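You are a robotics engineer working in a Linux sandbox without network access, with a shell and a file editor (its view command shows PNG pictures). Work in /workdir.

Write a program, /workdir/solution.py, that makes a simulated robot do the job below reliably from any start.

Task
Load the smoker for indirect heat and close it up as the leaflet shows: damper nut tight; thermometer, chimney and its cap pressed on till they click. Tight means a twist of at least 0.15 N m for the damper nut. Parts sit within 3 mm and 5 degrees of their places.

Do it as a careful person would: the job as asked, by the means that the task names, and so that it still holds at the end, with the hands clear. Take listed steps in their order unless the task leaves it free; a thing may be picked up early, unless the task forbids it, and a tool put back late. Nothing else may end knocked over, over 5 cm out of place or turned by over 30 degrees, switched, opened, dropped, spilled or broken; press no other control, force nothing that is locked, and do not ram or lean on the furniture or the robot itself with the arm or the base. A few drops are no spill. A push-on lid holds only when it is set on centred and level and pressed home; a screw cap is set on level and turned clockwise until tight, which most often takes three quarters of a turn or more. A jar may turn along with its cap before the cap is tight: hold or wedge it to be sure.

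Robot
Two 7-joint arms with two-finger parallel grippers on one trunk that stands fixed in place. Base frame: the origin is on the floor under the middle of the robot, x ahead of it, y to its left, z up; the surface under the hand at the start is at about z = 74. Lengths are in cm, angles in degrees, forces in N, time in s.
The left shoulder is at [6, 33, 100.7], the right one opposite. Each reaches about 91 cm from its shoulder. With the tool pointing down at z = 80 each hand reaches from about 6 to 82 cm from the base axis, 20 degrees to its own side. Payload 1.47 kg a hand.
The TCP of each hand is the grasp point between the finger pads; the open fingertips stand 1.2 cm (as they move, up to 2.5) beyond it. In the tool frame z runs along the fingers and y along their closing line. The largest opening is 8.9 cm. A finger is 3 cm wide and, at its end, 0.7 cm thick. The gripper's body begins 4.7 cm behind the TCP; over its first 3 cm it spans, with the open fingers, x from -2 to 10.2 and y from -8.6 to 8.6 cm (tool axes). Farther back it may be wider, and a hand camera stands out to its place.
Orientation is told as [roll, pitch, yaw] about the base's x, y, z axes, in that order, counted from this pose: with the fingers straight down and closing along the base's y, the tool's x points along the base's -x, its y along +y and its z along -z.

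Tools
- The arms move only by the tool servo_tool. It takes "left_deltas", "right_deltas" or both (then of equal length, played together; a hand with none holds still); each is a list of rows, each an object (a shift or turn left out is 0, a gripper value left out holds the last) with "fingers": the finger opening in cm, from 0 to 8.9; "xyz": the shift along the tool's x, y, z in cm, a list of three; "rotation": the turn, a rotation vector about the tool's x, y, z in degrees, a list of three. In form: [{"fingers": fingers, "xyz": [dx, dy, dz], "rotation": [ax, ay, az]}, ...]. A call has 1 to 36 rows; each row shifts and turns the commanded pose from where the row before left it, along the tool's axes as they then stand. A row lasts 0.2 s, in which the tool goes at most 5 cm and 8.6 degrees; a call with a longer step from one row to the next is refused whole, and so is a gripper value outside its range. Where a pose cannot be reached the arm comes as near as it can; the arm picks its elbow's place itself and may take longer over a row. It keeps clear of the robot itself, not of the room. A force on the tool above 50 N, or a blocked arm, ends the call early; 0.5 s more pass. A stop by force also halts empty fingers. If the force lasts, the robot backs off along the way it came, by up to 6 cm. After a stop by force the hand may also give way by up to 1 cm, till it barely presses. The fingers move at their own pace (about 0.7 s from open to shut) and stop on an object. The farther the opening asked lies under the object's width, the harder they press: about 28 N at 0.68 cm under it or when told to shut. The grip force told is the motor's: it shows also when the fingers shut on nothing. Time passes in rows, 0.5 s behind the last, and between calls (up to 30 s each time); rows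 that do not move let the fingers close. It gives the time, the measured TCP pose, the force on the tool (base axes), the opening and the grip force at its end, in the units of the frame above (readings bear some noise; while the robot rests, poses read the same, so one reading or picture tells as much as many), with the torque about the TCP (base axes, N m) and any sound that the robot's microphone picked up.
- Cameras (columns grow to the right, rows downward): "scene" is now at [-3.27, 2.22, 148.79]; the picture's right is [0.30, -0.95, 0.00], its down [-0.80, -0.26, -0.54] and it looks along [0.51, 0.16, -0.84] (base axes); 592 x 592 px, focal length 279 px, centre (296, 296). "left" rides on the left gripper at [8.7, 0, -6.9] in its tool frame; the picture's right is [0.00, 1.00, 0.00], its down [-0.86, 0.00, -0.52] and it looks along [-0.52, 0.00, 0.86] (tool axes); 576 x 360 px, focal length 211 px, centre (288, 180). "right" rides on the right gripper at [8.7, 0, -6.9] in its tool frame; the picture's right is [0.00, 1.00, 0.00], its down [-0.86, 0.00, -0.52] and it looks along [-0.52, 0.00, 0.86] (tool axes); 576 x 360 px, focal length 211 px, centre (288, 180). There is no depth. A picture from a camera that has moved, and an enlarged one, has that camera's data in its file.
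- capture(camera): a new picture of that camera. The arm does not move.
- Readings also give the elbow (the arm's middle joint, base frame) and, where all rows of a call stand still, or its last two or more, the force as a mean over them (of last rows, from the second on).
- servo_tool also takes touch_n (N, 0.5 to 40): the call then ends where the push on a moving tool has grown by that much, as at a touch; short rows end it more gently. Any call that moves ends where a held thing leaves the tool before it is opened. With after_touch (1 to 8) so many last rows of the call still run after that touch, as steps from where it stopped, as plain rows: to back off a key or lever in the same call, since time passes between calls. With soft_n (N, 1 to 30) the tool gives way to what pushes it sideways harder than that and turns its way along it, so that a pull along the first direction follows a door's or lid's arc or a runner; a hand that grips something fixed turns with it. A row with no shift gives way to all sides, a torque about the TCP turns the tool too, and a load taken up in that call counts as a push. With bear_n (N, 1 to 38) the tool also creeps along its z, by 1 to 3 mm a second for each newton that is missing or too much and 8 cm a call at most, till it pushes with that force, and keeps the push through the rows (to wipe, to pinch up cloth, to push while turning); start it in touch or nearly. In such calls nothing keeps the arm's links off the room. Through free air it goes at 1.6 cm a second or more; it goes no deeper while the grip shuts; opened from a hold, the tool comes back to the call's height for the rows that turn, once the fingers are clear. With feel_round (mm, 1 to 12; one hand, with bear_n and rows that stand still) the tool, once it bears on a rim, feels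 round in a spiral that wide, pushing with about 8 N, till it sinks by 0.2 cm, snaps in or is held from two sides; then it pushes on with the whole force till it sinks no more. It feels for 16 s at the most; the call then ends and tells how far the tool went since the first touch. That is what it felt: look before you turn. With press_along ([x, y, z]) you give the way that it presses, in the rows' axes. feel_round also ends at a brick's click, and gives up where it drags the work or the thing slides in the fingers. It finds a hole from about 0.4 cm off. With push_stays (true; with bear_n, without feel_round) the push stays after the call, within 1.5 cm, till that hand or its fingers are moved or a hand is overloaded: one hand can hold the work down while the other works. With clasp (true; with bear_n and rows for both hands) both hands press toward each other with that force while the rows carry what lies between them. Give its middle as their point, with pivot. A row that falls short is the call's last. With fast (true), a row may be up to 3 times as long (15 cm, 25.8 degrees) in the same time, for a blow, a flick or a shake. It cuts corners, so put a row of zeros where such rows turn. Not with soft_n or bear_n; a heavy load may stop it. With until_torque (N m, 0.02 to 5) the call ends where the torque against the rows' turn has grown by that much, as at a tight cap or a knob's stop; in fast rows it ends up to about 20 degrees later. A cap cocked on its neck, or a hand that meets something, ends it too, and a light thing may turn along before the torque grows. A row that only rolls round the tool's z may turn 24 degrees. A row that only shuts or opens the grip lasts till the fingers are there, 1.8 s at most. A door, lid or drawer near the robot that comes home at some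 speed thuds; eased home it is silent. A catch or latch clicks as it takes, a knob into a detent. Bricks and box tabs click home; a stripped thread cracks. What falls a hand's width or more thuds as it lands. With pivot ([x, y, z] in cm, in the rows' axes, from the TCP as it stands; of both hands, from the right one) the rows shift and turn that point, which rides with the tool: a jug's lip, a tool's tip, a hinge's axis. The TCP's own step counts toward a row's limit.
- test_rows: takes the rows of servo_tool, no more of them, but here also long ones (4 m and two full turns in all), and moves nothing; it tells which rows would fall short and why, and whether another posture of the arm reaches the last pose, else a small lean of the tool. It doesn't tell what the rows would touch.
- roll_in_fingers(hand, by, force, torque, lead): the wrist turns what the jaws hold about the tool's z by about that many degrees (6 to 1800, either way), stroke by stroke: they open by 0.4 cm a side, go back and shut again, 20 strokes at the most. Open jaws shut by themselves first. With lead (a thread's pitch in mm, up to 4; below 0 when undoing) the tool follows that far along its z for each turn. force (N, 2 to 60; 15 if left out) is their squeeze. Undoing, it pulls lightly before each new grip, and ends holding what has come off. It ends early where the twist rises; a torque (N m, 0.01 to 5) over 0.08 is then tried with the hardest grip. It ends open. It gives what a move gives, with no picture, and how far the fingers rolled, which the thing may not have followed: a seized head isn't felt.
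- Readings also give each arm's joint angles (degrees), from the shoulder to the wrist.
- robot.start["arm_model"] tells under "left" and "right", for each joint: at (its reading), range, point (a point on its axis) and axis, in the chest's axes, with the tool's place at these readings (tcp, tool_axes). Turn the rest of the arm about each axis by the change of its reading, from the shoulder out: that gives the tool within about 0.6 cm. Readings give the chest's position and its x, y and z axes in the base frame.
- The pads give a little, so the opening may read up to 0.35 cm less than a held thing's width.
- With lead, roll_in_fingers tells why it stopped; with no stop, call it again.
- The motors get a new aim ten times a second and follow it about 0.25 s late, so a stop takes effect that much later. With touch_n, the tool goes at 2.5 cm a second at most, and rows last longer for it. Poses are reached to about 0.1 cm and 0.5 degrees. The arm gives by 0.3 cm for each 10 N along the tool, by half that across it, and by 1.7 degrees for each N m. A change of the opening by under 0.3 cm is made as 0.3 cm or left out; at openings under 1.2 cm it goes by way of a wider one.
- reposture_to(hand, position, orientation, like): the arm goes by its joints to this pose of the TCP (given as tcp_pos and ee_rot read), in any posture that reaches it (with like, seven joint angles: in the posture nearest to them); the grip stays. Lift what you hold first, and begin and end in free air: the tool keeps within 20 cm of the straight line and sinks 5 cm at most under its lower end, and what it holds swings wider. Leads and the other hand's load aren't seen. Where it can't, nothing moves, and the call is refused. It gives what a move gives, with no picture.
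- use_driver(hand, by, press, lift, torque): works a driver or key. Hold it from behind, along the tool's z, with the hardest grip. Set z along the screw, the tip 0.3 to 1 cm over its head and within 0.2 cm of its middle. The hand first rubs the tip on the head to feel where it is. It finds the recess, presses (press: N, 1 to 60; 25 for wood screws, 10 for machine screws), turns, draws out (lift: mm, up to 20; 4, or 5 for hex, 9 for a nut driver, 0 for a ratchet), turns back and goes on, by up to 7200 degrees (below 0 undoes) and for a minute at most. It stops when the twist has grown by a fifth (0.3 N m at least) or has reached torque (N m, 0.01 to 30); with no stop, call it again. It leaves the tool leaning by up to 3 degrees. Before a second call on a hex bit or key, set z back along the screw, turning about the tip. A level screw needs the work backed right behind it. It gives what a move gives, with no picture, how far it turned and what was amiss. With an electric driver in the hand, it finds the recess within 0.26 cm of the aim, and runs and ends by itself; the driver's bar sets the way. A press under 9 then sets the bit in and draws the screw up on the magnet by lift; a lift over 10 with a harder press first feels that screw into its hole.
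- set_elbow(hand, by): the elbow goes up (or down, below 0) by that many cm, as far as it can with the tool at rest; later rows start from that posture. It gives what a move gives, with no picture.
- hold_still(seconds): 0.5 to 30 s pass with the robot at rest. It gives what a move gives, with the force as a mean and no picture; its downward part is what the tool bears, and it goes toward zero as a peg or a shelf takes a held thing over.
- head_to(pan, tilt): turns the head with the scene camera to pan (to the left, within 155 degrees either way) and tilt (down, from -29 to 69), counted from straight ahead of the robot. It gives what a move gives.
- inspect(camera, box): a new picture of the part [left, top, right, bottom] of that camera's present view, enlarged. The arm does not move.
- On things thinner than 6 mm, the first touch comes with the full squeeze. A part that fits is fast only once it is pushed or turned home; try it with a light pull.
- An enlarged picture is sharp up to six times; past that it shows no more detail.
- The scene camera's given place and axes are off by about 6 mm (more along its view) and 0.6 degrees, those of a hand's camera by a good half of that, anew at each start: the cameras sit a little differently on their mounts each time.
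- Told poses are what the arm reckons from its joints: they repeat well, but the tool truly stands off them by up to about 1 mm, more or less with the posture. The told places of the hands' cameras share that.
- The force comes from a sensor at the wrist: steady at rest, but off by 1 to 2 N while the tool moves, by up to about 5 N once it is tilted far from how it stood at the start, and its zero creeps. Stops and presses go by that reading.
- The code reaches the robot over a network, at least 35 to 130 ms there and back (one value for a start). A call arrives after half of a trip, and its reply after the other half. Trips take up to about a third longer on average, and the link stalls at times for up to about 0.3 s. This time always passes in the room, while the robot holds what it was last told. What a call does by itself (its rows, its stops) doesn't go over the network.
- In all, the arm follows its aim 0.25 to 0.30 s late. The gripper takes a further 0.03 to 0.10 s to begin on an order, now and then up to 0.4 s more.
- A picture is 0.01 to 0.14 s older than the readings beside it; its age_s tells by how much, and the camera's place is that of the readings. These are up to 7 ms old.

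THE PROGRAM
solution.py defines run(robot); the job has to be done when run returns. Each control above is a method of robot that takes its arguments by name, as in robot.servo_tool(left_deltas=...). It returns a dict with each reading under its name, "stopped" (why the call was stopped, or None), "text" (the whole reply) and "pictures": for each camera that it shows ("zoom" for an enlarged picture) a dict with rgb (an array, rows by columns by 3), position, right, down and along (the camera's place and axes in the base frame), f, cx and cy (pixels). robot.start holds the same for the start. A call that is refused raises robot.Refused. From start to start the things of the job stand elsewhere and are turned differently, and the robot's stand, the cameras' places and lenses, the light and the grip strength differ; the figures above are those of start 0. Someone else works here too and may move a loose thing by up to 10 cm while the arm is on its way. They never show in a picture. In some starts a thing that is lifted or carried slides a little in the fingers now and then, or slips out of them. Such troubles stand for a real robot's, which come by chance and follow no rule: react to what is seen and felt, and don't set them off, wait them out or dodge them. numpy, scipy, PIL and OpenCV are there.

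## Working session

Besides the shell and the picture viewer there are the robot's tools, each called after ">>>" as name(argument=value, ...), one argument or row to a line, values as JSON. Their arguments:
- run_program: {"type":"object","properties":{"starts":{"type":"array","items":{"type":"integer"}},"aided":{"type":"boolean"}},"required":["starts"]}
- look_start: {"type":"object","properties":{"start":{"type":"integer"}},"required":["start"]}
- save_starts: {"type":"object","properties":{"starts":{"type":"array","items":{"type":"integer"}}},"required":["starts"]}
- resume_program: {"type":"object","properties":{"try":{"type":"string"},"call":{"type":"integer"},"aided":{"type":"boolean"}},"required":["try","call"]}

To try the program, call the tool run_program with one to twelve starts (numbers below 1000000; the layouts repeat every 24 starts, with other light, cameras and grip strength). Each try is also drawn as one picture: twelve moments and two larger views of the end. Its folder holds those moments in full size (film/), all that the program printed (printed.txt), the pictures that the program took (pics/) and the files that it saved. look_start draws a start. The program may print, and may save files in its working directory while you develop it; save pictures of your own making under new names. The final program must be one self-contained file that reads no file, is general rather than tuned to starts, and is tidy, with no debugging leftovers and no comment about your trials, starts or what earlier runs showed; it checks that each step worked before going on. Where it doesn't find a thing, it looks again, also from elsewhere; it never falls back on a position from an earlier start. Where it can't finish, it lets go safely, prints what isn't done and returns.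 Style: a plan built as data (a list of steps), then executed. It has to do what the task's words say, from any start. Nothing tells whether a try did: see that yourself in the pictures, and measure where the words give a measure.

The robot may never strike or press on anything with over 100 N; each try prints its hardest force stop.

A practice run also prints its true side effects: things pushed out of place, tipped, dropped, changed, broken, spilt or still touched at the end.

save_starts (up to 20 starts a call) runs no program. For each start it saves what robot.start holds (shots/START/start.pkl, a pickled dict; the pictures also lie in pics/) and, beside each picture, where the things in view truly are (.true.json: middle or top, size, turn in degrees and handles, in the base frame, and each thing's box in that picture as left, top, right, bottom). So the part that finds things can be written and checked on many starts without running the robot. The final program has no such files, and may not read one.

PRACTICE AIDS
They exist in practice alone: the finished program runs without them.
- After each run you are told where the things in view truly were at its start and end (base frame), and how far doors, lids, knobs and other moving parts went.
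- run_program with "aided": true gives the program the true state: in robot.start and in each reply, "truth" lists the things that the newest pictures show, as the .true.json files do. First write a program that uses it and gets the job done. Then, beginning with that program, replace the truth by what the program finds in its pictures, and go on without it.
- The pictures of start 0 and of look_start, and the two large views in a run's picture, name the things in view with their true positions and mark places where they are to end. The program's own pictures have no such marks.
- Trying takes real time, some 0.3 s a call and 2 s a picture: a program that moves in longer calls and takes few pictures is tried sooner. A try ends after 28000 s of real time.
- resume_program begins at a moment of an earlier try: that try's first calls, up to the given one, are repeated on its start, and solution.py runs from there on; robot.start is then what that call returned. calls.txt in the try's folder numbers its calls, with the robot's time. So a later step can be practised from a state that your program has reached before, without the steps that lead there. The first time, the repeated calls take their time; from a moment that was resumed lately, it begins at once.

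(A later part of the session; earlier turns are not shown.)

```bash
cd /workdir; cat src/80_job.py
```

```text
# --------------------------------------------------------------------------------------------- job

ATTEMPTS = 8
TOLERANCE = np.array([0.3, 5])    # how far and by what angle a part may be off its place


class Job:
    """Works through a plan. A step that suffers a setback is taken again."""

    def __init__(self, robot, plan):
        self.plan, self.setbacks = plan, (Setback, robot.Refused)
        self.scene = Scene(robot, [FIREBOX, BOARD] + [step.part for step in plan if isinstance(step, Put)])
        self.handler = Handler(self.scene)
        self.done = {}            # the thing that each finished step has dealt with
        self.tries = Counter()
        self.home = set()         # the parts that have clicked into place
        self.leeway = 4.3         # how far the firebox may yet be drawn from where it stood

    @property
    def left(self):
        return [step for step in self.plan if step not in self.done]

    def work(self):
        while self.left and self.tries[self.left[0]] < ATTEMPTS:
            self.attempt(self.left[0])

    def attempt(self, step):
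        self.tries[step] += 1
        try:
            if self.tries[step] % 3 == 0:
                self.scene.survey()
            self.done[step] = step.perform(self)
        except self.setbacks as setback:
            print(f"{step}: {setback}")

    def retire(self):
        """Lets go of whatever is held and takes the hands clear."""
        for arm in self.scene.arms:
            with suppress(*self.setbacks):
                if arm.load:
                    self.handler.lay_down(arm)
                self.scene.park(arm)

    def the(self, kind):
        return self.scene.find([thing for thing in self.scene.inventory if thing.kind is kind])[0]

    def loose(self, kind):
        """The parts of a kind that are still to be placed; only the strays if some have fallen into the firebox."""
        placed = [thing for step, thing in self.done.items() if isinstance(step, Put)]
        parts = self.scene.find([thing for thing in self.scene.inventory if thing.kind is kind and thing not in placed])
        return [part for part in parts if part.middle[2] > TABLE + 3 and lies_over(part.middle, self.the(FIREBOX))] or parts

    def make_room(self):
        """Draws the open firebox a little toward the robot, once. Tells whether it did."""
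        leeway, self.leeway = self.leeway, 0
        return leeway > 0 and not self.the(LID).base and self.handler.draw_firebox(self.the(FIREBOX), leeway)


class Survey:
    def __str__(self):
        return "find the parts"

    def perform(self, job):
        job.scene.survey()
        job.scene.survey_until(lambda: job.scene.things == job.scene.inventory)


@dataclass(frozen=True, eq=False)
class Put:
    part: Kind
    onto: Kind
    place: tuple                  # of the part's origin, in the frame of what it goes onto
    fit: Fit = Fit()

    def __str__(self):
        return f"put the {self.part.name} in its place"

    def goal(self, job):
        return job.the(self.onto).pose @ frame(*self.place)

    def perform(self, job):
        scene, base = job.scene, job.the(self.onto)
        if job.tries[self] > 1 or not base.views:
            scene.examine(base)
        transfer = self.prepare(job)
        arm, part, clicks = transfer.arm, transfer.part, scene.clicks
        with job.handler.holding(transfer):
            landing = Landing(job.handler, transfer, base, self.fit)
            landing.land()
            job.handler.let_go(arm)
        part.base = base
        self.verify(job, part, arm, clicks)
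        return part

    def prepare(self, job):
        """A transfer of a part to the place. If there is none, the part or the firebox is shifted till there is."""
        scene, handler, max_tilt = job.scene, job.handler, self.fit.max_tilt
        for _ in range(4):
            parts = job.loose(self.part)
            if self.part not in (BRIQUETTE, STICK):
                scene.examine(parts[0])
            goals, others = tipped(self.part, self.goal(job)), scene.besides(parts[0])
            transfer = handler.choose(parts, goals, max_tilt)
            if transfer:
                return transfer
            if not (handler.stage(parts[0], lambda trial: transfers(scene.arms, trial, goals, [*others, trial], max_tilt))
                    or job.make_room()):
                break
        raise Setback(f"there is no way to grip the {self.part.name}")

    def seat(self, job, part):
        return nearest_turn(part.kind, self.goal(job), part.pose)

    def offset(self, job, part):
        """How far and by what angle a part is off its place."""
        seat = self.seat(job, part)
        return np.array([length(apply(seat, part.kind.shape.middle) - part.middle), gap(seat, part.pose)[1]])

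    def sits_well(self, job, part, share=1.0):
        """Whether a part lies within a share of the tolerance of its place."""
        return np.all(self.offset(job, part) <= share * TOLERANCE)

    def measure(self, job, part, arm):
        """Finds out how a part lies that the arm has just left in its place, from more sides if there is a doubt."""
        scene, seat = job.scene, self.seat(job, part)
        level = slide(seat, part.pose, part.kind.shape.middle) @ seat
        scene.relocate(part, nearest_turn(part.kind, level, self.goal(job)))
        views, part.views = [arm.look_at(part)], ()
        scene.refit(part, views, IN_PLACE, 0.5, gain=0 if part.kind.may_drop else 0.1)
        if part.kind is BRIQUETTE or part.support < SURE or not self.sits_well(job, part, 0.6):
            loose = part.stack[1:]
            views += scene.look_round(part.middle, part.kind.shape.radius + 2, 2, [11] * (len(loose) > 1))
            for thing in loose:
                thing.views = ()
                scene.refit(thing, views, IN_PLACE, 0.6)
            if not scene.refit(part, views, ANY_WAY, gain=0.1):
                scene.look_for(part)
                raise Setback(f"the {part.kind.name} is not in its place")
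        print(f"{part.kind.name}: {{:.2f}} cm and {{:.1f}} degrees off its place".format(*self.offset(job, part)))

    def verify(self, job, part, arm, clicks):
        """Makes sure that a part sits in its place. A briquette is slid there; another part has to be set in again."""
        self.measure(job, part, arm)
        if job.scene.clicks > clicks and self.fit.pin:
            job.home.add(part)
        for share in (0.7, 0.8, 0.85, 0.9, 1, 1):
            if part.kind is BRIQUETTE and not self.sits_well(job, part, share):
                with suppress(OutOfReach):
                    self.measure(job, part, job.handler.drag(part, self.seat(job, part)))
        lenient = part.kind is BRIQUETTE or job.tries[self] >= 3
        if part not in job.home and not self.sits_well(job, part, 2.5 if lenient else 1):
            part.base = None
            raise Setback(f"the {part.kind.name} is off its place")


@dataclass(frozen=True, eq=False)
class Centre:
    """Slides a part back to its place if loading it has shifted it."""
    put: Put

    def __str__(self):
        return f"centre the {self.put.part.name}"

    def perform(self, job):
        part = job.the(self.put.part)
        for share in (0.6, 0.7, 0.8):
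            if not self.put.sits_well(job, part, share):
                job.handler.shove(part, part.kind.holds[0], slide(part.pose, self.put.seat(job, part), part.kind.shape.middle))


@dataclass(frozen=True, eq=False)
class Fetch:
    """Moves a part out from behind the smoker while that is open, if the lid would bar the way to it."""
    part: Kind
    lid: Put

    def __str__(self):
        return f"bring the {self.part.name} within reach"

    def perform(self, job):
        scene, part = job.scene, job.the(self.part)
        closed = [Thing(LID, self.lid.goal(job)) if thing.kind is LID else thing for thing in scene.things]
        if ease_of_picking(scene.arms, part, closed) > 7:
            scene.examine(part)
            job.handler.stage(part) or job.make_room() and job.handler.stage(part)


@dataclass(frozen=True, eq=False)
class Tighten:
    part: Kind
    torque: float                 # N m
    lead: float                   # mm

    def __str__(self):
        return f"tighten the {self.part.name}"

    def perform(self, job):
        nut = job.the(self.part)
        upright = self.part.holds[0]._replace(depths=(0.3,), pitches=(0,))
        arm = job.handler.grip_in_place(nut, upright, lambda arm, poses: np.abs(arm.heading(poses)[1] - 130) / 40)
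        try:
            arm.servo([{"rotation": [0, 0, 10]}] * 9 + [{}], bear_n=4)
            for _ in range(4):
                reply = arm.call("roll_in_fingers", hand=arm.name, by=1080, force=15, torque=self.torque, lead=self.lead)
                if "torque asked for" in str(reply["stopped"]):
                    return nut
        finally:
            nut.base.views = ()
            job.handler.let_go(arm)
        raise Setback(f"the {self.part.name} does not get tight")


@dataclass(frozen=True, eq=False)
class Press:
    part: Kind
    opening: float                # of the fingertips that press on it

    def __str__(self):
        return f"press the {self.part.name} home"

    def perform(self, job):
        part = job.the(self.part)
        if part not in job.home:
            clicks, part.base.views = job.scene.clicks, ()
            with job.handler.touching(part, self.opening) as arm:
                for force in (16, 26, 36):
                    if job.scene.clicks == clicks:
                        arm.bear_down(force)
            if job.scene.clicks == clicks:
                raise Setback(f"the {self.part.name} did not click")
            job.home.add(part)
        return part


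CELLS = ((-2.62, 5.03), (-2.62, -5.03), (-2.62, 0), (2.62, 0), (2.62, 5.03), (2.62, -5.03))
DEEP = Fit(6.9, slack=1.5)
SET_BASKET = Put(BASKET, FIREBOX, (-7.2, 0, 2.9), DEEP)
CLOSE_UP = Put(LID, FIREBOX, (0, 0, 11.5), Fit(0.8))
PLAN = [
    Survey(),
    SET_BASKET,
    *(Put(BRIQUETTE, BASKET, (x, y, 0.4), Fit(1.7)) for x, y in CELLS),
    Centre(SET_BASKET),
    *(Put(STICK, BASKET, (x, 0, 3.2)) for x in (-2.62, 2.62)),
    Put(PAN, FIREBOX, (7.2, 0, 2.9), DEEP),
    Put(BAFFLE, FIREBOX, (0, 0, 2.9), DEEP),
    Put(CUP, FIREBOX, (16.33, 0, 4.25), Fit(2.35, detour=(0.5, 0))),
    Put(GRATE, FIREBOX, (0, 0, 9.8), Fit(2.5)),
    Put(MEAT, FIREBOX, (7.2, 0, 10.27)),
    *(Fetch(part, CLOSE_UP) for part in (DAMPER, NUT, THERMOMETER, PIPE, CAP)),
    CLOSE_UP,
    Put(DAMPER, LID, (-7.5, 0, 6.2), Fit(2.1, pin=True)),
    Put(NUT, LID, (-7.5, 0, 7.45), Fit(0.85, pin=True)),
    Tighten(NUT, torque=0.22, lead=1),
    Put(THERMOMETER, LID, (6.6, -4.2, 7), Fit(1.2, pin=True)),
    Press(THERMOMETER, opening=0),
    Put(PIPE, LID, (8.8, 4, 6.2), Fit(1.3, pin=True, max_tilt=50)),
    Press(PIPE, opening=2.5),
    Put(CAP, LID, (8.8, 4, 6.2 + PIPE_LENGTH - 0.96), Fit(1.0, pin=True)),
    Press(CAP, opening=0),
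]


def run(robot):
    job = Job(robot, PLAN)
    try:
        job.work()
    finally:
        job.retire()
        for step in job.left:
            print(f"Not done: {step}.")
```

```bash
cd /workdir; cat src/30_vision.py
```

```text
# ------------------------------------------------------------------------------------------ vision

class Camera:
    """A hand camera. Its offset from the told place is learnt from the pictures."""

    def __init__(self, shift=(0, 0, 0)):
        self.shift = shift            # how far its told place lies from the one that the tool's reading gives
        self.offset = np.zeros(6)
        self.certainty = np.diag(np.power([0.2, 0.2, 0.4, 0.35, 0.35, 0.35], -2))

    def learn_from_fingers(self, views):
        """Places the camera by the outline of the open fingers."""
        for reach in (0.8, 0.5, 0.3, 0.15, 0.1):
            rows, misses, weights = [], [], []
            for view in views:
                points, along = finger_edges(view.opening)
                points = apply(view.tool, points)
                scan = Scan(view, points, along @ view.tool[:3, :3].T, reach)
                miss, strength = scan.nearest()
                rows.append(view.mount_rows(points, scan.sight))
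                misses.append(miss)
                weights.append(strength * 140 / len(views))
            step, normal = solve(*map(np.concatenate, (rows, misses, weights)), 0.4 * reach, self.certainty, self.offset)
            self.offset = self.offset + step
        self.certainty = normal


def solve(rows, misses, weights, widths, prior, moved):
    """A least-squares step that ignores misses far beyond their widths, and its normal matrix."""
    step = np.zeros(len(prior))
    for _ in range(6):
        trusted = rows.T * weights / (1 + ((misses + rows @ step) / widths) ** 2) ** 2
        normal = trusted @ rows + prior
        step = -np.linalg.solve(normal, trusted @ misses + prior @ moved)
    return step, normal


class View:
    """One picture of a hand camera, with the pose of the tool that carried it."""

    def __init__(self, picture, camera, opening):
        axes = Rotation.from_matrix(np.array([picture[k] for k in ("right", "down", "along")]).T)
        self.told = frame(*np.subtract(picture["position"], camera.shift))
        self.told[:3, :3] = axes.as_matrix()
        self.camera, self.opening, self.tool = camera, opening, self.told @ inverse(CAMERA_MOUNT)
        self.focal, self.centre = picture["f"], np.array([picture["cx"], picture["cy"]]) - 0.5
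        self.image = np.sqrt(picture["rgb"].astype(np.float32)) * 16
        self.size = np.array(self.image.shape[1::-1])
        self.blind = self.cover([apply(self.tool, solid) for solid in finger_solids(opening) + [PALM]], 0.1)

    @property
    def pose(self):
        return self.told @ twist(self.camera.offset)

    @property
    def eye(self):
        return self.pose[:3, 3]

    def project(self, points):
        local = apply(inverse(self.pose), points)
        depth = np.maximum(local[..., 2], 0.3)
        return self.focal * local[..., :2] / depth[..., None] + self.centre, depth

    def cover(self, solids, margin):
        """A mask of the pixels that convex solids take up."""
        mask = np.zeros(self.size[::-1], np.uint8)
        for solid in solids:
            pixels, depth = self.project(solid)
            if depth.max() > 1:
                rim = cv2.convexHull(np.clip(pixels, -2e4, 2e4).round().astype(np.int32))
                cv2.fillConvexPoly(mask, rim, 1)
                cv2.polylines(mask, [rim], True, 1, int(2 * margin * self.focal / np.median(depth)) + 1)
        return mask

    def shows(self, points, blind=None):
        """Which points lie in the picture and clear of the gripper."""
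        pixels, depth = self.project(points)
        inside = np.all((pixels > 3) & (pixels < self.size - 4), axis=-1) & (depth > 2)
        u, v = np.where(inside[..., None], pixels, 0).round().astype(int).T
        return inside & ((self.blind if blind is None else blind)[v, u] == 0)

    def sample(self, pixels):
        pixels = pixels.astype(np.float32)
        return cv2.remap(self.image, pixels[..., 0], pixels[..., 1], cv2.INTER_LINEAR, borderMode=cv2.BORDER_REPLICATE)

    @cached_property
    def white(self):
        """The colour of the bench top: the commonest of the pale colours at the height of the table."""
        spots = np.array(list(product(np.arange(24, 86, 1.5), np.arange(-35, 60, 1.5), [TABLE])))
        spots = spots[self.shows(spots)]
        if len(spots) < 20:
            return np.full(3, 190, np.float32)
        tones = np.log(self.sample(self.project(spots)[0][None])[0] + 1)
        pale = tones[(np.ptp(tones, axis=1) < 0.2) & (tones[:, 1] > np.percentile(tones[:, 1], 80) - 0.25)]
        return np.exp(np.median(pale if len(pale) > 5 else tones, axis=0))

    def tones(self, colours):
        """Log brightness, log red/green and log blue/green of colours against the bench top."""
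        level = 2 * np.log((colours + 8) / (self.white + 8))
        return np.stack([level[..., 1], level[..., 0] - level[..., 1], level[..., 2] - level[..., 1]], axis=-1)

    def tones_at(self, points):
        points = points[self.shows(points)]
        return self.tones(self.sample(self.project(points)[0][None])[0]) if len(points) else np.zeros((0, 3))

    @cached_property
    def grain(self):
        """The size of gradient that is no more than noise."""
        return float(np.median(np.abs(cv2.Sobel(self.image[..., 1], cv2.CV_32F, 1, 0)))) / 8

    def mount_rows(self, points, sight):
        """How the points' distances from their planes of sight change with the camera's offset."""
        axes = self.pose[:3, :3]
        return -np.c_[sight @ axes, np.radians(np.cross(points - self.eye, sight)) @ axes]


class Scan:
    """What a view shows across model edges, up to reach to either side of them."""

    def __init__(self, view, points, along, reach):
        self.sight = unit(np.cross(points - view.eye, along))
        pixels, depth = view.project(points)
        tangent = unit(view.project(points + 0.01 * along)[0] - pixels)
        normal = np.c_[-tangent[:, 1], tangent[:, 0]]
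        per_cm = np.sum((view.project(points + 0.01 * self.sight)[0] - pixels) * normal, axis=1) / 0.01
        pixel = np.median(depth) / view.focal
        scale = max(1.0, 0.03 / pixel)
        self.blur = np.hypot(0.6 * pixel, 0.04)
        self.pitch = 0.5 * scale / per_cm                  # cm along the normal of the plane of sight per sample
        self.span = max(2 * reach / pixel / scale, 3)
        self.steps = np.arange(-int(self.span) - 9, int(self.span) + 10)
        grid = pixels[:, None, None] + scale * (0.5 * self.steps[:, None, None] * normal[:, None, None]
                                                + np.arange(-2, 3)[:, None] * tangent[:, None, None])
        strips = view.sample(grid.reshape(len(points), -1, 2)).reshape(len(points), -1, 5, 3)
        self.slope = slope = 2 * length(gaussian_filter1d(strips.mean(2), 1.8, axis=1, order=1))
        drift = length(strips[:, :, 3:].mean(2) - strips[:, :, :2].mean(2)) / 3
        crisp = np.maximum(slope - np.minimum(np.roll(slope, 6, 1), np.roll(slope, -6, 1)), 0) ** 2
        peak = (slope > np.roll(slope, 1, 1)) & (slope >= np.roll(slope, -1, 1)) & (np.abs(self.steps) <= self.span)
        self.strength = peak * crisp / (crisp + (1 + 1.5 * view.grain) ** 2 + 2 * drift ** 2)

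    def nearest(self):
        """How far each point lies from the likeliest edge across it, and how clear that edge is."""
        merit = self.strength * self.slope ** 0.2 * np.exp(-1.4 * (self.steps / self.span) ** 2)
        rows, best = np.arange(len(merit)), np.clip(merit.argmax(1), 1, len(self.steps) - 2)
        before, top, after = (self.slope[rows, best + k] for k in (-1, 0, 1))
        between = 0.5 * np.clip((before - after) / (before - 2 * top + after - 1e-9), -1, 1)
        return -(self.steps[best] + between) * self.pitch, self.strength[rows, best]

    def votes(self, shifts, width):
        """How clear an edge each point would lie on after each of the shifts (one column for each)."""
        sigma = max(width, self.blur) / np.median(np.abs(self.pitch))
        spread = self.strength.copy()
        for k in range(1, int(2 * sigma) + 2):
            fall = np.exp(-0.5 * (k / sigma) ** 2)
            spread = np.maximum(spread, fall * np.maximum(np.roll(self.strength, k, 1), np.roll(self.strength, -k, 1)))
        index = np.clip(np.rint(shifts / self.pitch[:, None]).astype(int) - self.steps[0], 0, len(self.steps) - 1)
        return np.take_along_axis(spread, index, axis=1)


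def hidden_by(things, points, eye):
    hidden = np.zeros(len(points), bool)
    for thing in things:
        rays, to_middle = eye - points, thing.middle - points
        share = np.clip(np.sum(rays * to_middle, axis=1) / np.sum(rays ** 2, axis=1), 0, 1)
        index = np.flatnonzero((length(to_middle - share[:, None] * rays) < thing.kind.shape.radius) & ~hidden)
        if len(index):
            into = inverse(thing.pose)
            hidden[index] = thing.kind.shape.hides(apply(into, points[index]), apply(into, eye))
    return hidden


def visible_edges(thing, views, others, most=400):
    """For each view that shows the thing: edge points in its own frame, their directions and lengths."""
    edges, others = {}, [other for other in others if other is not thing]
    for view in views:
        if view.shows(apply(thing.pose, thing.kind.shape.surface)).any():
            points, along, span = thing.trace or thing.kind.shape.outline(apply(inverse(thing.pose), view.eye))
            index = np.flatnonzero(view.shows(apply(thing.pose, points)))
            stride = len(index) // most + 1
            index = index[::stride]
            index = index[~hidden_by(others, apply(thing.pose, points[index]), view.eye)]
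            if len(index) > 5:
                edges[view] = points[index], along[index], span[index] * stride
    return edges


ON_TABLE = (2, 2, 0.001, 0.01, 0.01, 20)
ANY_WAY = (1, 1, 1, 15, 15, 20)
DICE = np.random.default_rng(0).uniform(-1, 1, (700, 6)) * np.r_[0, np.ones(699)][:, None]


def scans_of(thing, edges, reach, axes):
    """For each view: its scan of the thing's edges, their lengths, and how a motion shifts each across itself."""
    for view, (points, along, span) in edges.items():
        points = apply(thing.pose, points)
        scan = Scan(view, points, along @ thing.pose[:3, :3].T, reach)
        yield view, scan, span, np.c_[scan.sight @ axes, np.radians(np.cross(points - thing.middle, scan.sight)) @ axes]


def nudge(thing, motion, axes):
    pivot = frame(*thing.middle)
    thing.pose = pivot @ twist(np.r_[axes @ motion[:3], axes @ motion[3:]]) @ inverse(pivot) @ thing.pose


def vote(thing, edges, spread, reach, axes):
    """The motion, up to reach, that puts most of the thing's edges on edges in the views."""
    scans = list(scans_of(thing, edges, 1.5 * reach, axes))
    scope = np.minimum(1.5 * np.array(spread), np.repeat([reach, np.degrees(reach / thing.kind.shape.radius)], 3))
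    motions = DICE * scope
    for width in (reach / 5, 0):
        tally = sum((span / scan.blur) @ scan.votes(rows @ motions.T, width) for _, scan, span, rows in scans)
        ranked = motions[np.argsort(-tally * (1 - 0.01 * np.sum(np.square(motions / spread), axis=1)))]
        motions = np.resize(ranked[:10], DICE.shape) + 0.22 * DICE * scope
    return ranked[0]


def fit(things, views, others=(), spread=ON_TABLE, reach=0.7, axes=np.eye(3), calibrate=False, most=400):
    """Moves the things, by up to about reach, till their edges lie on those in the views.

    spread tells how far each may be off, along and about the given axes. With calibrate the
    cameras' offsets are improved too.
    """
    cameras = list(dict.fromkeys(view.camera for view in views)) if calibrate else []
    prior = block_diag(*[np.diag(np.power(spread, -2.0))] * len(things), *(camera.certainty for camera in cameras))
    moved = np.zeros((len(things) + len(cameras), 6))
    for i, thing in enumerate(things):
        edges = visible_edges(thing, views, others, min(most, 120))
        if edges and not calibrate:
            moved[i] = vote(thing, edges, spread, reach, axes)
            nudge(thing, moved[i], axes)
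    edges = [visible_edges(thing, views, others, most) for thing in things]
    for reach in (0.4, 0.3, 0.2, 0.12, 0.08) if calibrate else (0.2, 0.12, 0.08):
        terms = []
        for i, thing in enumerate(things):
            for view, scan, span, own in scans_of(thing, edges[i], reach, axes):
                miss, strength = scan.nearest()
                rows = np.zeros((len(miss), *moved.shape))
                rows[:, i] = own
                if calibrate:
                    points = apply(thing.pose, edges[i][view][0])
                    rows[:, len(things) + cameras.index(view.camera)] = view.mount_rows(points, scan.sight)
                terms.append((rows.reshape(len(miss), -1), miss, strength * span / scan.blur ** 2 / np.sqrt(1 + span.sum() / 10),
                              np.full(len(miss), max(0.35 * reach, 1.3 * scan.blur))))
        if not terms:
            break
        step, normal = solve(*map(np.concatenate, zip(*terms)), prior, moved.ravel())
        moved += step.reshape(-1, 6)
        for thing, motion in zip(things, step.reshape(-1, 6)):
            nudge(thing, motion, axes)
        for camera, motion in zip(cameras, step.reshape(-1, 6)[len(things):]):
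            camera.offset = camera.offset + motion
    for thing, seen in zip(things, edges):
        thing.support = support_of(thing, seen)
    for k, camera in enumerate(cameras, len(things)):
        own = slice(6 * k, 6 * k + 6)
        camera.certainty = inverse(inverse(normal)[own, own] + np.diag(np.repeat([0.01, 0.03], 3) ** 2))


def support_of(thing, edges):
    """The share of the thing's visible edges that the views bear out. A glimpse of it counts for little."""
    found = seen = most = 0.0
    for _, scan, span, _ in scans_of(thing, edges, 0.15, np.eye(3)):
        miss, strength = scan.nearest()
        found += np.sum(span * strength * np.exp(-0.5 * (miss / (1.5 * scan.blur)) ** 2)) / scan.blur
        seen += span.sum() / scan.blur
        most = max(most, span.sum())
    return found / (seen + 1e-9) * min(1.0, most / (2.5 * thing.kind.shape.radius))


def trace_of(thing, view, others):
    """The thing's edges as a view shows them: each model point is moved onto the edge next to it."""
    edges = visible_edges(Thing(thing.kind, thing.pose), [view], others)
    for _, scan, span, _ in scans_of(thing, edges, 0.2, np.eye(3)):
        (points, along, _), (miss, strength) = edges[view], scan.nearest()
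        return points - miss[:, None] * scan.sight @ thing.pose[:3, :3], along, span * strength


def tone_of(thing, views, others=()):
    """The median tone of a thing's upper side in the views."""
    points = apply(thing.pose, thing.kind.shape.middle + 0.8 * (top_points(thing.kind, thing.pose) - thing.kind.shape.middle))
    others = [other for other in others if other is not thing]
    tones = np.vstack([view.tones_at(points[~hidden_by(others, points, view.eye)]) for view in views])
    return np.median(tones, axis=0) if len(tones) else np.zeros(3)


def top_points(kind, pose):
    """Points of the surface that show from above, in the kind's own frame."""
    points = kind.shape.surface
    points = points[~kind.shape.hides(points, apply(inverse(pose), pose[:3, 3] + (0, 0, 500)))]
    return points[::len(points) // 60 + 1]


def tone_match(kind, tones):
    return 1 / (1 + 0.25 * np.sum(np.square((tones - np.float32(kind.tone)) / np.float32([0.5, 0.12, 0.15])), axis=-1))


class Sweep:
    """The views laid over each other on level planes, where a part's outline shows at its own height."""

    STEP, TURNS = 0.5, 8

    def __init__(self, views, low, high, masked=(), cell=0.3):
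        self.low, self.cell = np.array(low, float), cell
        self.size = tuple(((np.array(high) - low) / self.cell).astype(int))
        self.views = [(v, 1 - (v.blind | v.cover(masked, 0.2))) for v in views]
        self.levels = {}

    def level(self, z):
        """Edge strength by direction, and tone, on the plane nearest to z."""
        key = round((z - TABLE) / self.STEP)
        if key not in self.levels:
            self.levels[key] = self.merge(TABLE + key * self.STEP)
        return self.levels[key]

    def merge(self, z):
        cells = np.array([[0, self.cell, self.low[0]], [self.cell, 0, self.low[1]], [0, 0, z], [0, 0, 1]])
        x, y = np.meshgrid(*(low + self.cell * np.arange(n, dtype=np.float32) for low, n in zip(self.low, self.size)),
                           indexing="ij")
        total, weights = np.zeros((*self.size, 5), np.float32), np.zeros(self.size, np.float32)
        for view, free in self.views:
            lens = np.array([[view.focal, 0, view.centre[0]], [0, view.focal, view.centre[1]], [0, 0, 1]])
            warp = lens @ inverse(view.pose)[:3] @ cells
            eye = view.eye
            blurred = cv2.GaussianBlur(view.image, None, max(0.4, 0.4 * self.cell * view.focal / (eye[2] - z)))
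            flat = cv2.warpPerspective(blurred, warp, self.size[::-1], flags=cv2.WARP_INVERSE_MAP | cv2.INTER_LINEAR)
            valid = cv2.warpPerspective(free, warp, self.size[::-1], flags=cv2.WARP_INVERSE_MAP | cv2.INTER_NEAREST)
            ahead = (x - eye[0]) * view.pose[0, 2] + (y - eye[1]) * view.pose[1, 2] + (z - eye[2]) * view.pose[2, 2] > 2
            steep = (eye[2] - z) ** 2 / ((x - eye[0]) ** 2 + (y - eye[1]) ** 2 + (eye[2] - z) ** 2)
            weight = (cv2.erode(valid, None) * ahead * steep ** 2).astype(np.float32)
            dx, dy = cv2.Sobel(flat, cv2.CV_32F, 0, 1) / 8, cv2.Sobel(flat, cv2.CV_32F, 1, 0) / 8
            xx, yy, xy = (cv2.transform(p, np.ones((1, 3))) for p in (dx * dx, dy * dy, dx * dy))
            energy = xx + yy + 15
            total += weight[..., None] * np.dstack([(xx - yy) / energy, 2 * xy / energy, view.tones(flat)])
            weights += weight
        cos, sin = (cv2.GaussianBlur(total[..., k] / (weights + 0.1), None, 0.7) for k in (0, 1))
        doubled = 2 * np.pi * np.arange(self.TURNS) / self.TURNS
        return ([np.float32(np.cos(a)) * cos + np.float32(np.sin(a)) * sin for a in doubled],
                total[..., 2:] / (weights[..., None] + 1e-6))

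    def gather(self, total, plane, point):
        """Adds what the plane holds at an offset from each cell."""
        shifts = np.round(point[:2] / self.cell).astype(int)
        if np.all(np.abs(shifts) < self.size):
            to = tuple(slice(max(-s, 0), n - max(s, 0)) for s, n in zip(shifts, self.size))
            source = tuple(slice(max(s, 0), n - max(-s, 0)) for s, n in zip(shifts, self.size))
            total[to] += plane[source]

    def candidates(self, kind, rest, count, yaws=None):
        """The likeliest poses of a kind that lies in a rest pose (which holds its height), with their scores."""
        shape = kind.shape
        points, along, span = shape.outline(apply(inverse(rest), apply(rest, shape.middle) + (0, 0, 300)))
        points, along = apply(rest, points), along @ rest[:3, :3].T
        span = span * (np.abs(along[:, 2]) < 0.8)
        chosen = np.searchsorted(np.cumsum(span), (np.arange(90) + 0.5) / 90 * span.sum())
        points, along = points[chosen], along[chosen]
        tops = apply(rest, shape.middle + 0.7 * (top_points(kind, rest)[::4] - shape.middle))
        height = np.percentile(points[:, 2], 70)
        likeness = tone_match(kind, self.level(height)[1])
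        if yaws is None:
            arc = 360 if rest[2, 2] < 0.99 else 360 / kind.fold if kind.fold else 0
            yaws = np.linspace(0, arc, int(arc / min(15, 133 * self.cell / shape.radius)) + 1, endpoint=False)
        best, best_yaw = np.full(self.size, -1, np.float32), np.zeros(self.size, np.float32)
        for yaw in yaws:
            edges, tones = np.zeros(self.size, np.float32), np.zeros(self.size, np.float32)
            directions = np.arctan2(along[:, 1], along[:, 0]) + np.radians(yaw + 90)
            for point, direction in zip(apply(frame(yaw=yaw), points), directions):
                self.gather(edges, self.level(point[2])[0][round(direction / np.pi * self.TURNS) % self.TURNS], point)
            for point in apply(frame(yaw=yaw), tops):
                self.gather(tones, likeness, point)
            score = (edges / len(points) + 0.05) * tones / len(tops)
            best_yaw[score > best] = yaw
            np.maximum(best, score, out=best)
        peaks = np.argwhere(best == cv2.dilate(best, np.ones((9, 9), np.uint8)))
        peaks = peaks[np.argsort(-best[tuple(peaks.T)])[:count]]
        return [(best[i, j], frame(*(self.low + self.cell * np.array([i, j])), 0, best_yaw[i, j]) @ rest) for i, j in peaks]


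def find_bench(views):
    """Of the rectangles whose edges the views show, the one that is palest within against without."""
    def paleness(pose, beyond):
        x, y = 32.8 + beyond, 49 + beyond
        line = np.linspace([(-x, -y, 0), (-x, -y, 0), (-x, y, 0)], [(-x, y, 0), (0, -y, 0), (0, y, 0)], 40)
        return tone_match(BENCH, np.vstack([view.tones_at(apply(pose, line.reshape(-1, 3))) for view in views])).mean()

    guesses = Sweep(views, (15, -60), (100, 80)).candidates(BENCH, frame(z=TABLE), 20, [0])
    bench = Thing(BENCH, max(guesses, key=lambda guess: guess[0] * (paleness(guess[1], -1.2) - paleness(guess[1], 1.2)))[1])
    fit([bench], views)
    return bench.pose


def overlap(a, b):
    """The larger share of one thing that lies within the other's hull."""
    if length(a.middle - b.middle) > a.kind.shape.radius + b.kind.shape.radius:
        return 0.0
    shares = []
    for one, other in ((a, b), (b, a)):
        points, planes = one.kind.shape.surface, other.kind.shape.hull_planes
        points = apply(inverse(other.pose) @ one.pose, points[::len(points) // 150 + 1])
        shares.append(np.mean((points @ planes[:, :3].T + planes[:, 3]).max(1) < -0.1))
    return max(shares)


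def best_views(views, point, count):
    """The views that show a point from nearest and steepest."""
    def worth(view):
        ray = view.eye - point
        return view.shows(point + block(-2, 2, -2, 2, 0, 0)).mean() * view.focal * ray[2] / (ray @ ray)
    return sorted(views, key=worth, reverse=True)[:count]


def fixtures(bench):
    return [apply(bench.pose, solid) for solid in OVERHANG + BENCH_EDGES + SURROUNDINGS.shape.solids[1:]]


def search(kinds, views, known, low, high, floors, least):
    """Finds things of the listed kinds between the corners low and high, if their merit reaches least.

    floors lists the level surfaces that they may lie on, as (the thing it belongs to, height).
    """
    solid = [t for t in known if all(t is not owner for owner, _ in floors) and t.kind is not BENCH]
    sweep, options = Sweep(views, low, high, [apply(t.pose, t.kind.shape.hull) for t in solid] + fixtures(known[0])), []
    for kind in dict.fromkeys(kinds):
        guesses = [(score, Thing(kind, pose)) for (owner, height), rest in product(floors, kind.rests)
                   for score, pose in sweep.candidates(kind, raised(rest, height), 20)
                   if lies_over(apply(pose, kind.shape.middle), owner)]
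        guesses = [thing for _, thing in sorted(guesses, key=lambda guess: -guess[0])
                   if all(overlap(thing, other) < 0.15 for other in solid)]
        for guess in guesses[:kinds.count(kind) + (2 if kind.shape.radius > 6 else 7)]:
            near = best_views(views, guess.middle, 5)
            options += [weigh(Thing(kind, guess.pose @ mistake), near, known) for mistake in kind.mistakes]
            if any(owner.kind is BOARD and lies_over(guess.middle, owner) for owner, _ in floors):
                options.append(weigh(guess, near, known, ANY_WAY))
    found, missing = [], list(kinds)
    for merit, thing in sorted(options, key=lambda option: -option[0]):
        if merit > least and thing.kind in missing and all(overlap(thing, other) < 0.15 for other in found + solid):
            found.append(thing)
            missing.remove(thing.kind)
    return found


def hunt(kind, views, known, relief, low, high, heights):
    """The likeliest thing of a kind, with its merit, that lies any way on the relief with its foot at one of the heights."""
    sweep, guesses = Sweep(views, low, high, fixtures(known[0]), 0.3 if kind.shape.radius < 7 else 0.6), []
    for rest, height in product(kind.falls, heights):
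        scores, poses = map(np.array, zip(*sweep.candidates(kind, raised(rest, height), 40)))
        body, spots = apply(rest, kind.shape.surface), poses @ inverse(rest)
        resting = (relief.lift(spots, body * (0.7, 0.7, 1), 0) < 0.6) & (relief.lift(spots, body, 0.5) > -0.9)
        guesses += [(score, Thing(kind, pose)) for score, pose in zip(scores[resting], poses[resting])]
    options = []
    for _, guess in sorted(guesses, key=lambda guess: -guess[0]):
        rivals = sum(length(guess.middle - other.middle) < 2 for _, other in options)
        if len(options) < 30 and rivals < 6 and lies_over(guess.middle, known[0]):
            options.append(weigh(guess, best_views(views, guess.middle, 5), known, ANY_WAY, 1))
    options = sorted(options, key=lambda option: -option[0])[:4]
    options = [weigh(Thing(kind, thing.pose @ mistake), best_views(views, thing.middle, 5), known, ANY_WAY)
               for _, thing in options for mistake in kind.mistakes]
    clear = [option for option in options
             if relief.lift(frame(*option[1].middle)[None], np.zeros((1, 3)), 0)[0] < 0.3]
    return max(clear, key=lambda option: option[0], default=(0, None))


def weigh(thing, views, known, spread=ON_TABLE, reach=0.7):
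    """Fits a guess, and returns its merit with it."""
    fit([thing], views, known, spread, reach)
    merit = thing.support * tone_match(thing.kind, tone_of(thing, views, known)) ** 0.5
    if thing.kind.details:
        details = Thing(Kind("details", thing.kind.details), thing.pose)
        merit *= 0.7 + 0.6 * support_of(details, visible_edges(details, views, [*known, thing]))
    return merit * (1 if spread is ON_TABLE else 0.9), thing


def lies_over(point, owner):
    shape = owner.kind.shape
    beyond = np.abs(apply(inverse(owner.pose), point) - shape.middle) - np.ptp(shape.corners, axis=0) / 2
    return np.all(beyond[:2] < ((0, 10) if owner.kind is BENCH else 2))


def straighten(thing):
    """Turns a round thing about its own axis so that its y lies level, as grips on a lying part need it."""
    if thing.kind.fold == 0 and np.hypot(*thing.pose[2, :2]) > 0.05:
        thing.pose = thing.pose @ frame(yaw=np.degrees(np.arctan2(thing.pose[2, 1], thing.pose[2, 0])))


def pose_freely(thing, views, known, heights):
    """Fits a small thing that may lie any way, trying many tilts; a rest on one of the heights is preferred."""
    kind, options = thing.kind, []
    for tilt in (0, 25, 50, 75, 100, 130, 180):
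        for heading in np.arange(0, 360, 45 if 0 < tilt < 180 else 360):
            lean = frame(yaw=heading) @ turn(y=tilt) @ frame(yaw=yaw_of(thing.pose) - heading)
            guess = Thing(kind, frame(*thing.middle) @ lean @ frame(*-kind.shape.middle))
            fit([guess], views, known, ANY_WAY, 0.8, most=80)
            options.append(guess)
    options = sorted(options, key=lambda guess: -guess.support)[:4]
    for guess in options:
        fit([guess], views, known, ANY_WAY, 0.3)
    best = max(options, key=lambda guess: guess.support)
    thing.pose, thing.support = best.pose, 0.93 * best.support
    for guess, flip, rest, height in product(options[:2], kind.flips, kind.rests, heights):
        pose = guess.pose @ flip
        if abs(tilt_of(pose) - tilt_of(rest)) < 12:
            heading = np.degrees(np.arctan2(pose[1, 2], pose[0, 2])) if tilt_of(rest) else yaw_of(pose)
            resting = Thing(kind, frame(*guess.middle[:2], height, heading) @ rest)
            if abs(resting.middle[2] - guess.middle[2]) < 0.5:
                fit([resting], views, known, ON_TABLE, 0.3)
                if resting.support > thing.support:
                    thing.pose, thing.support = resting.pose, resting.support
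    straighten(thing)
```

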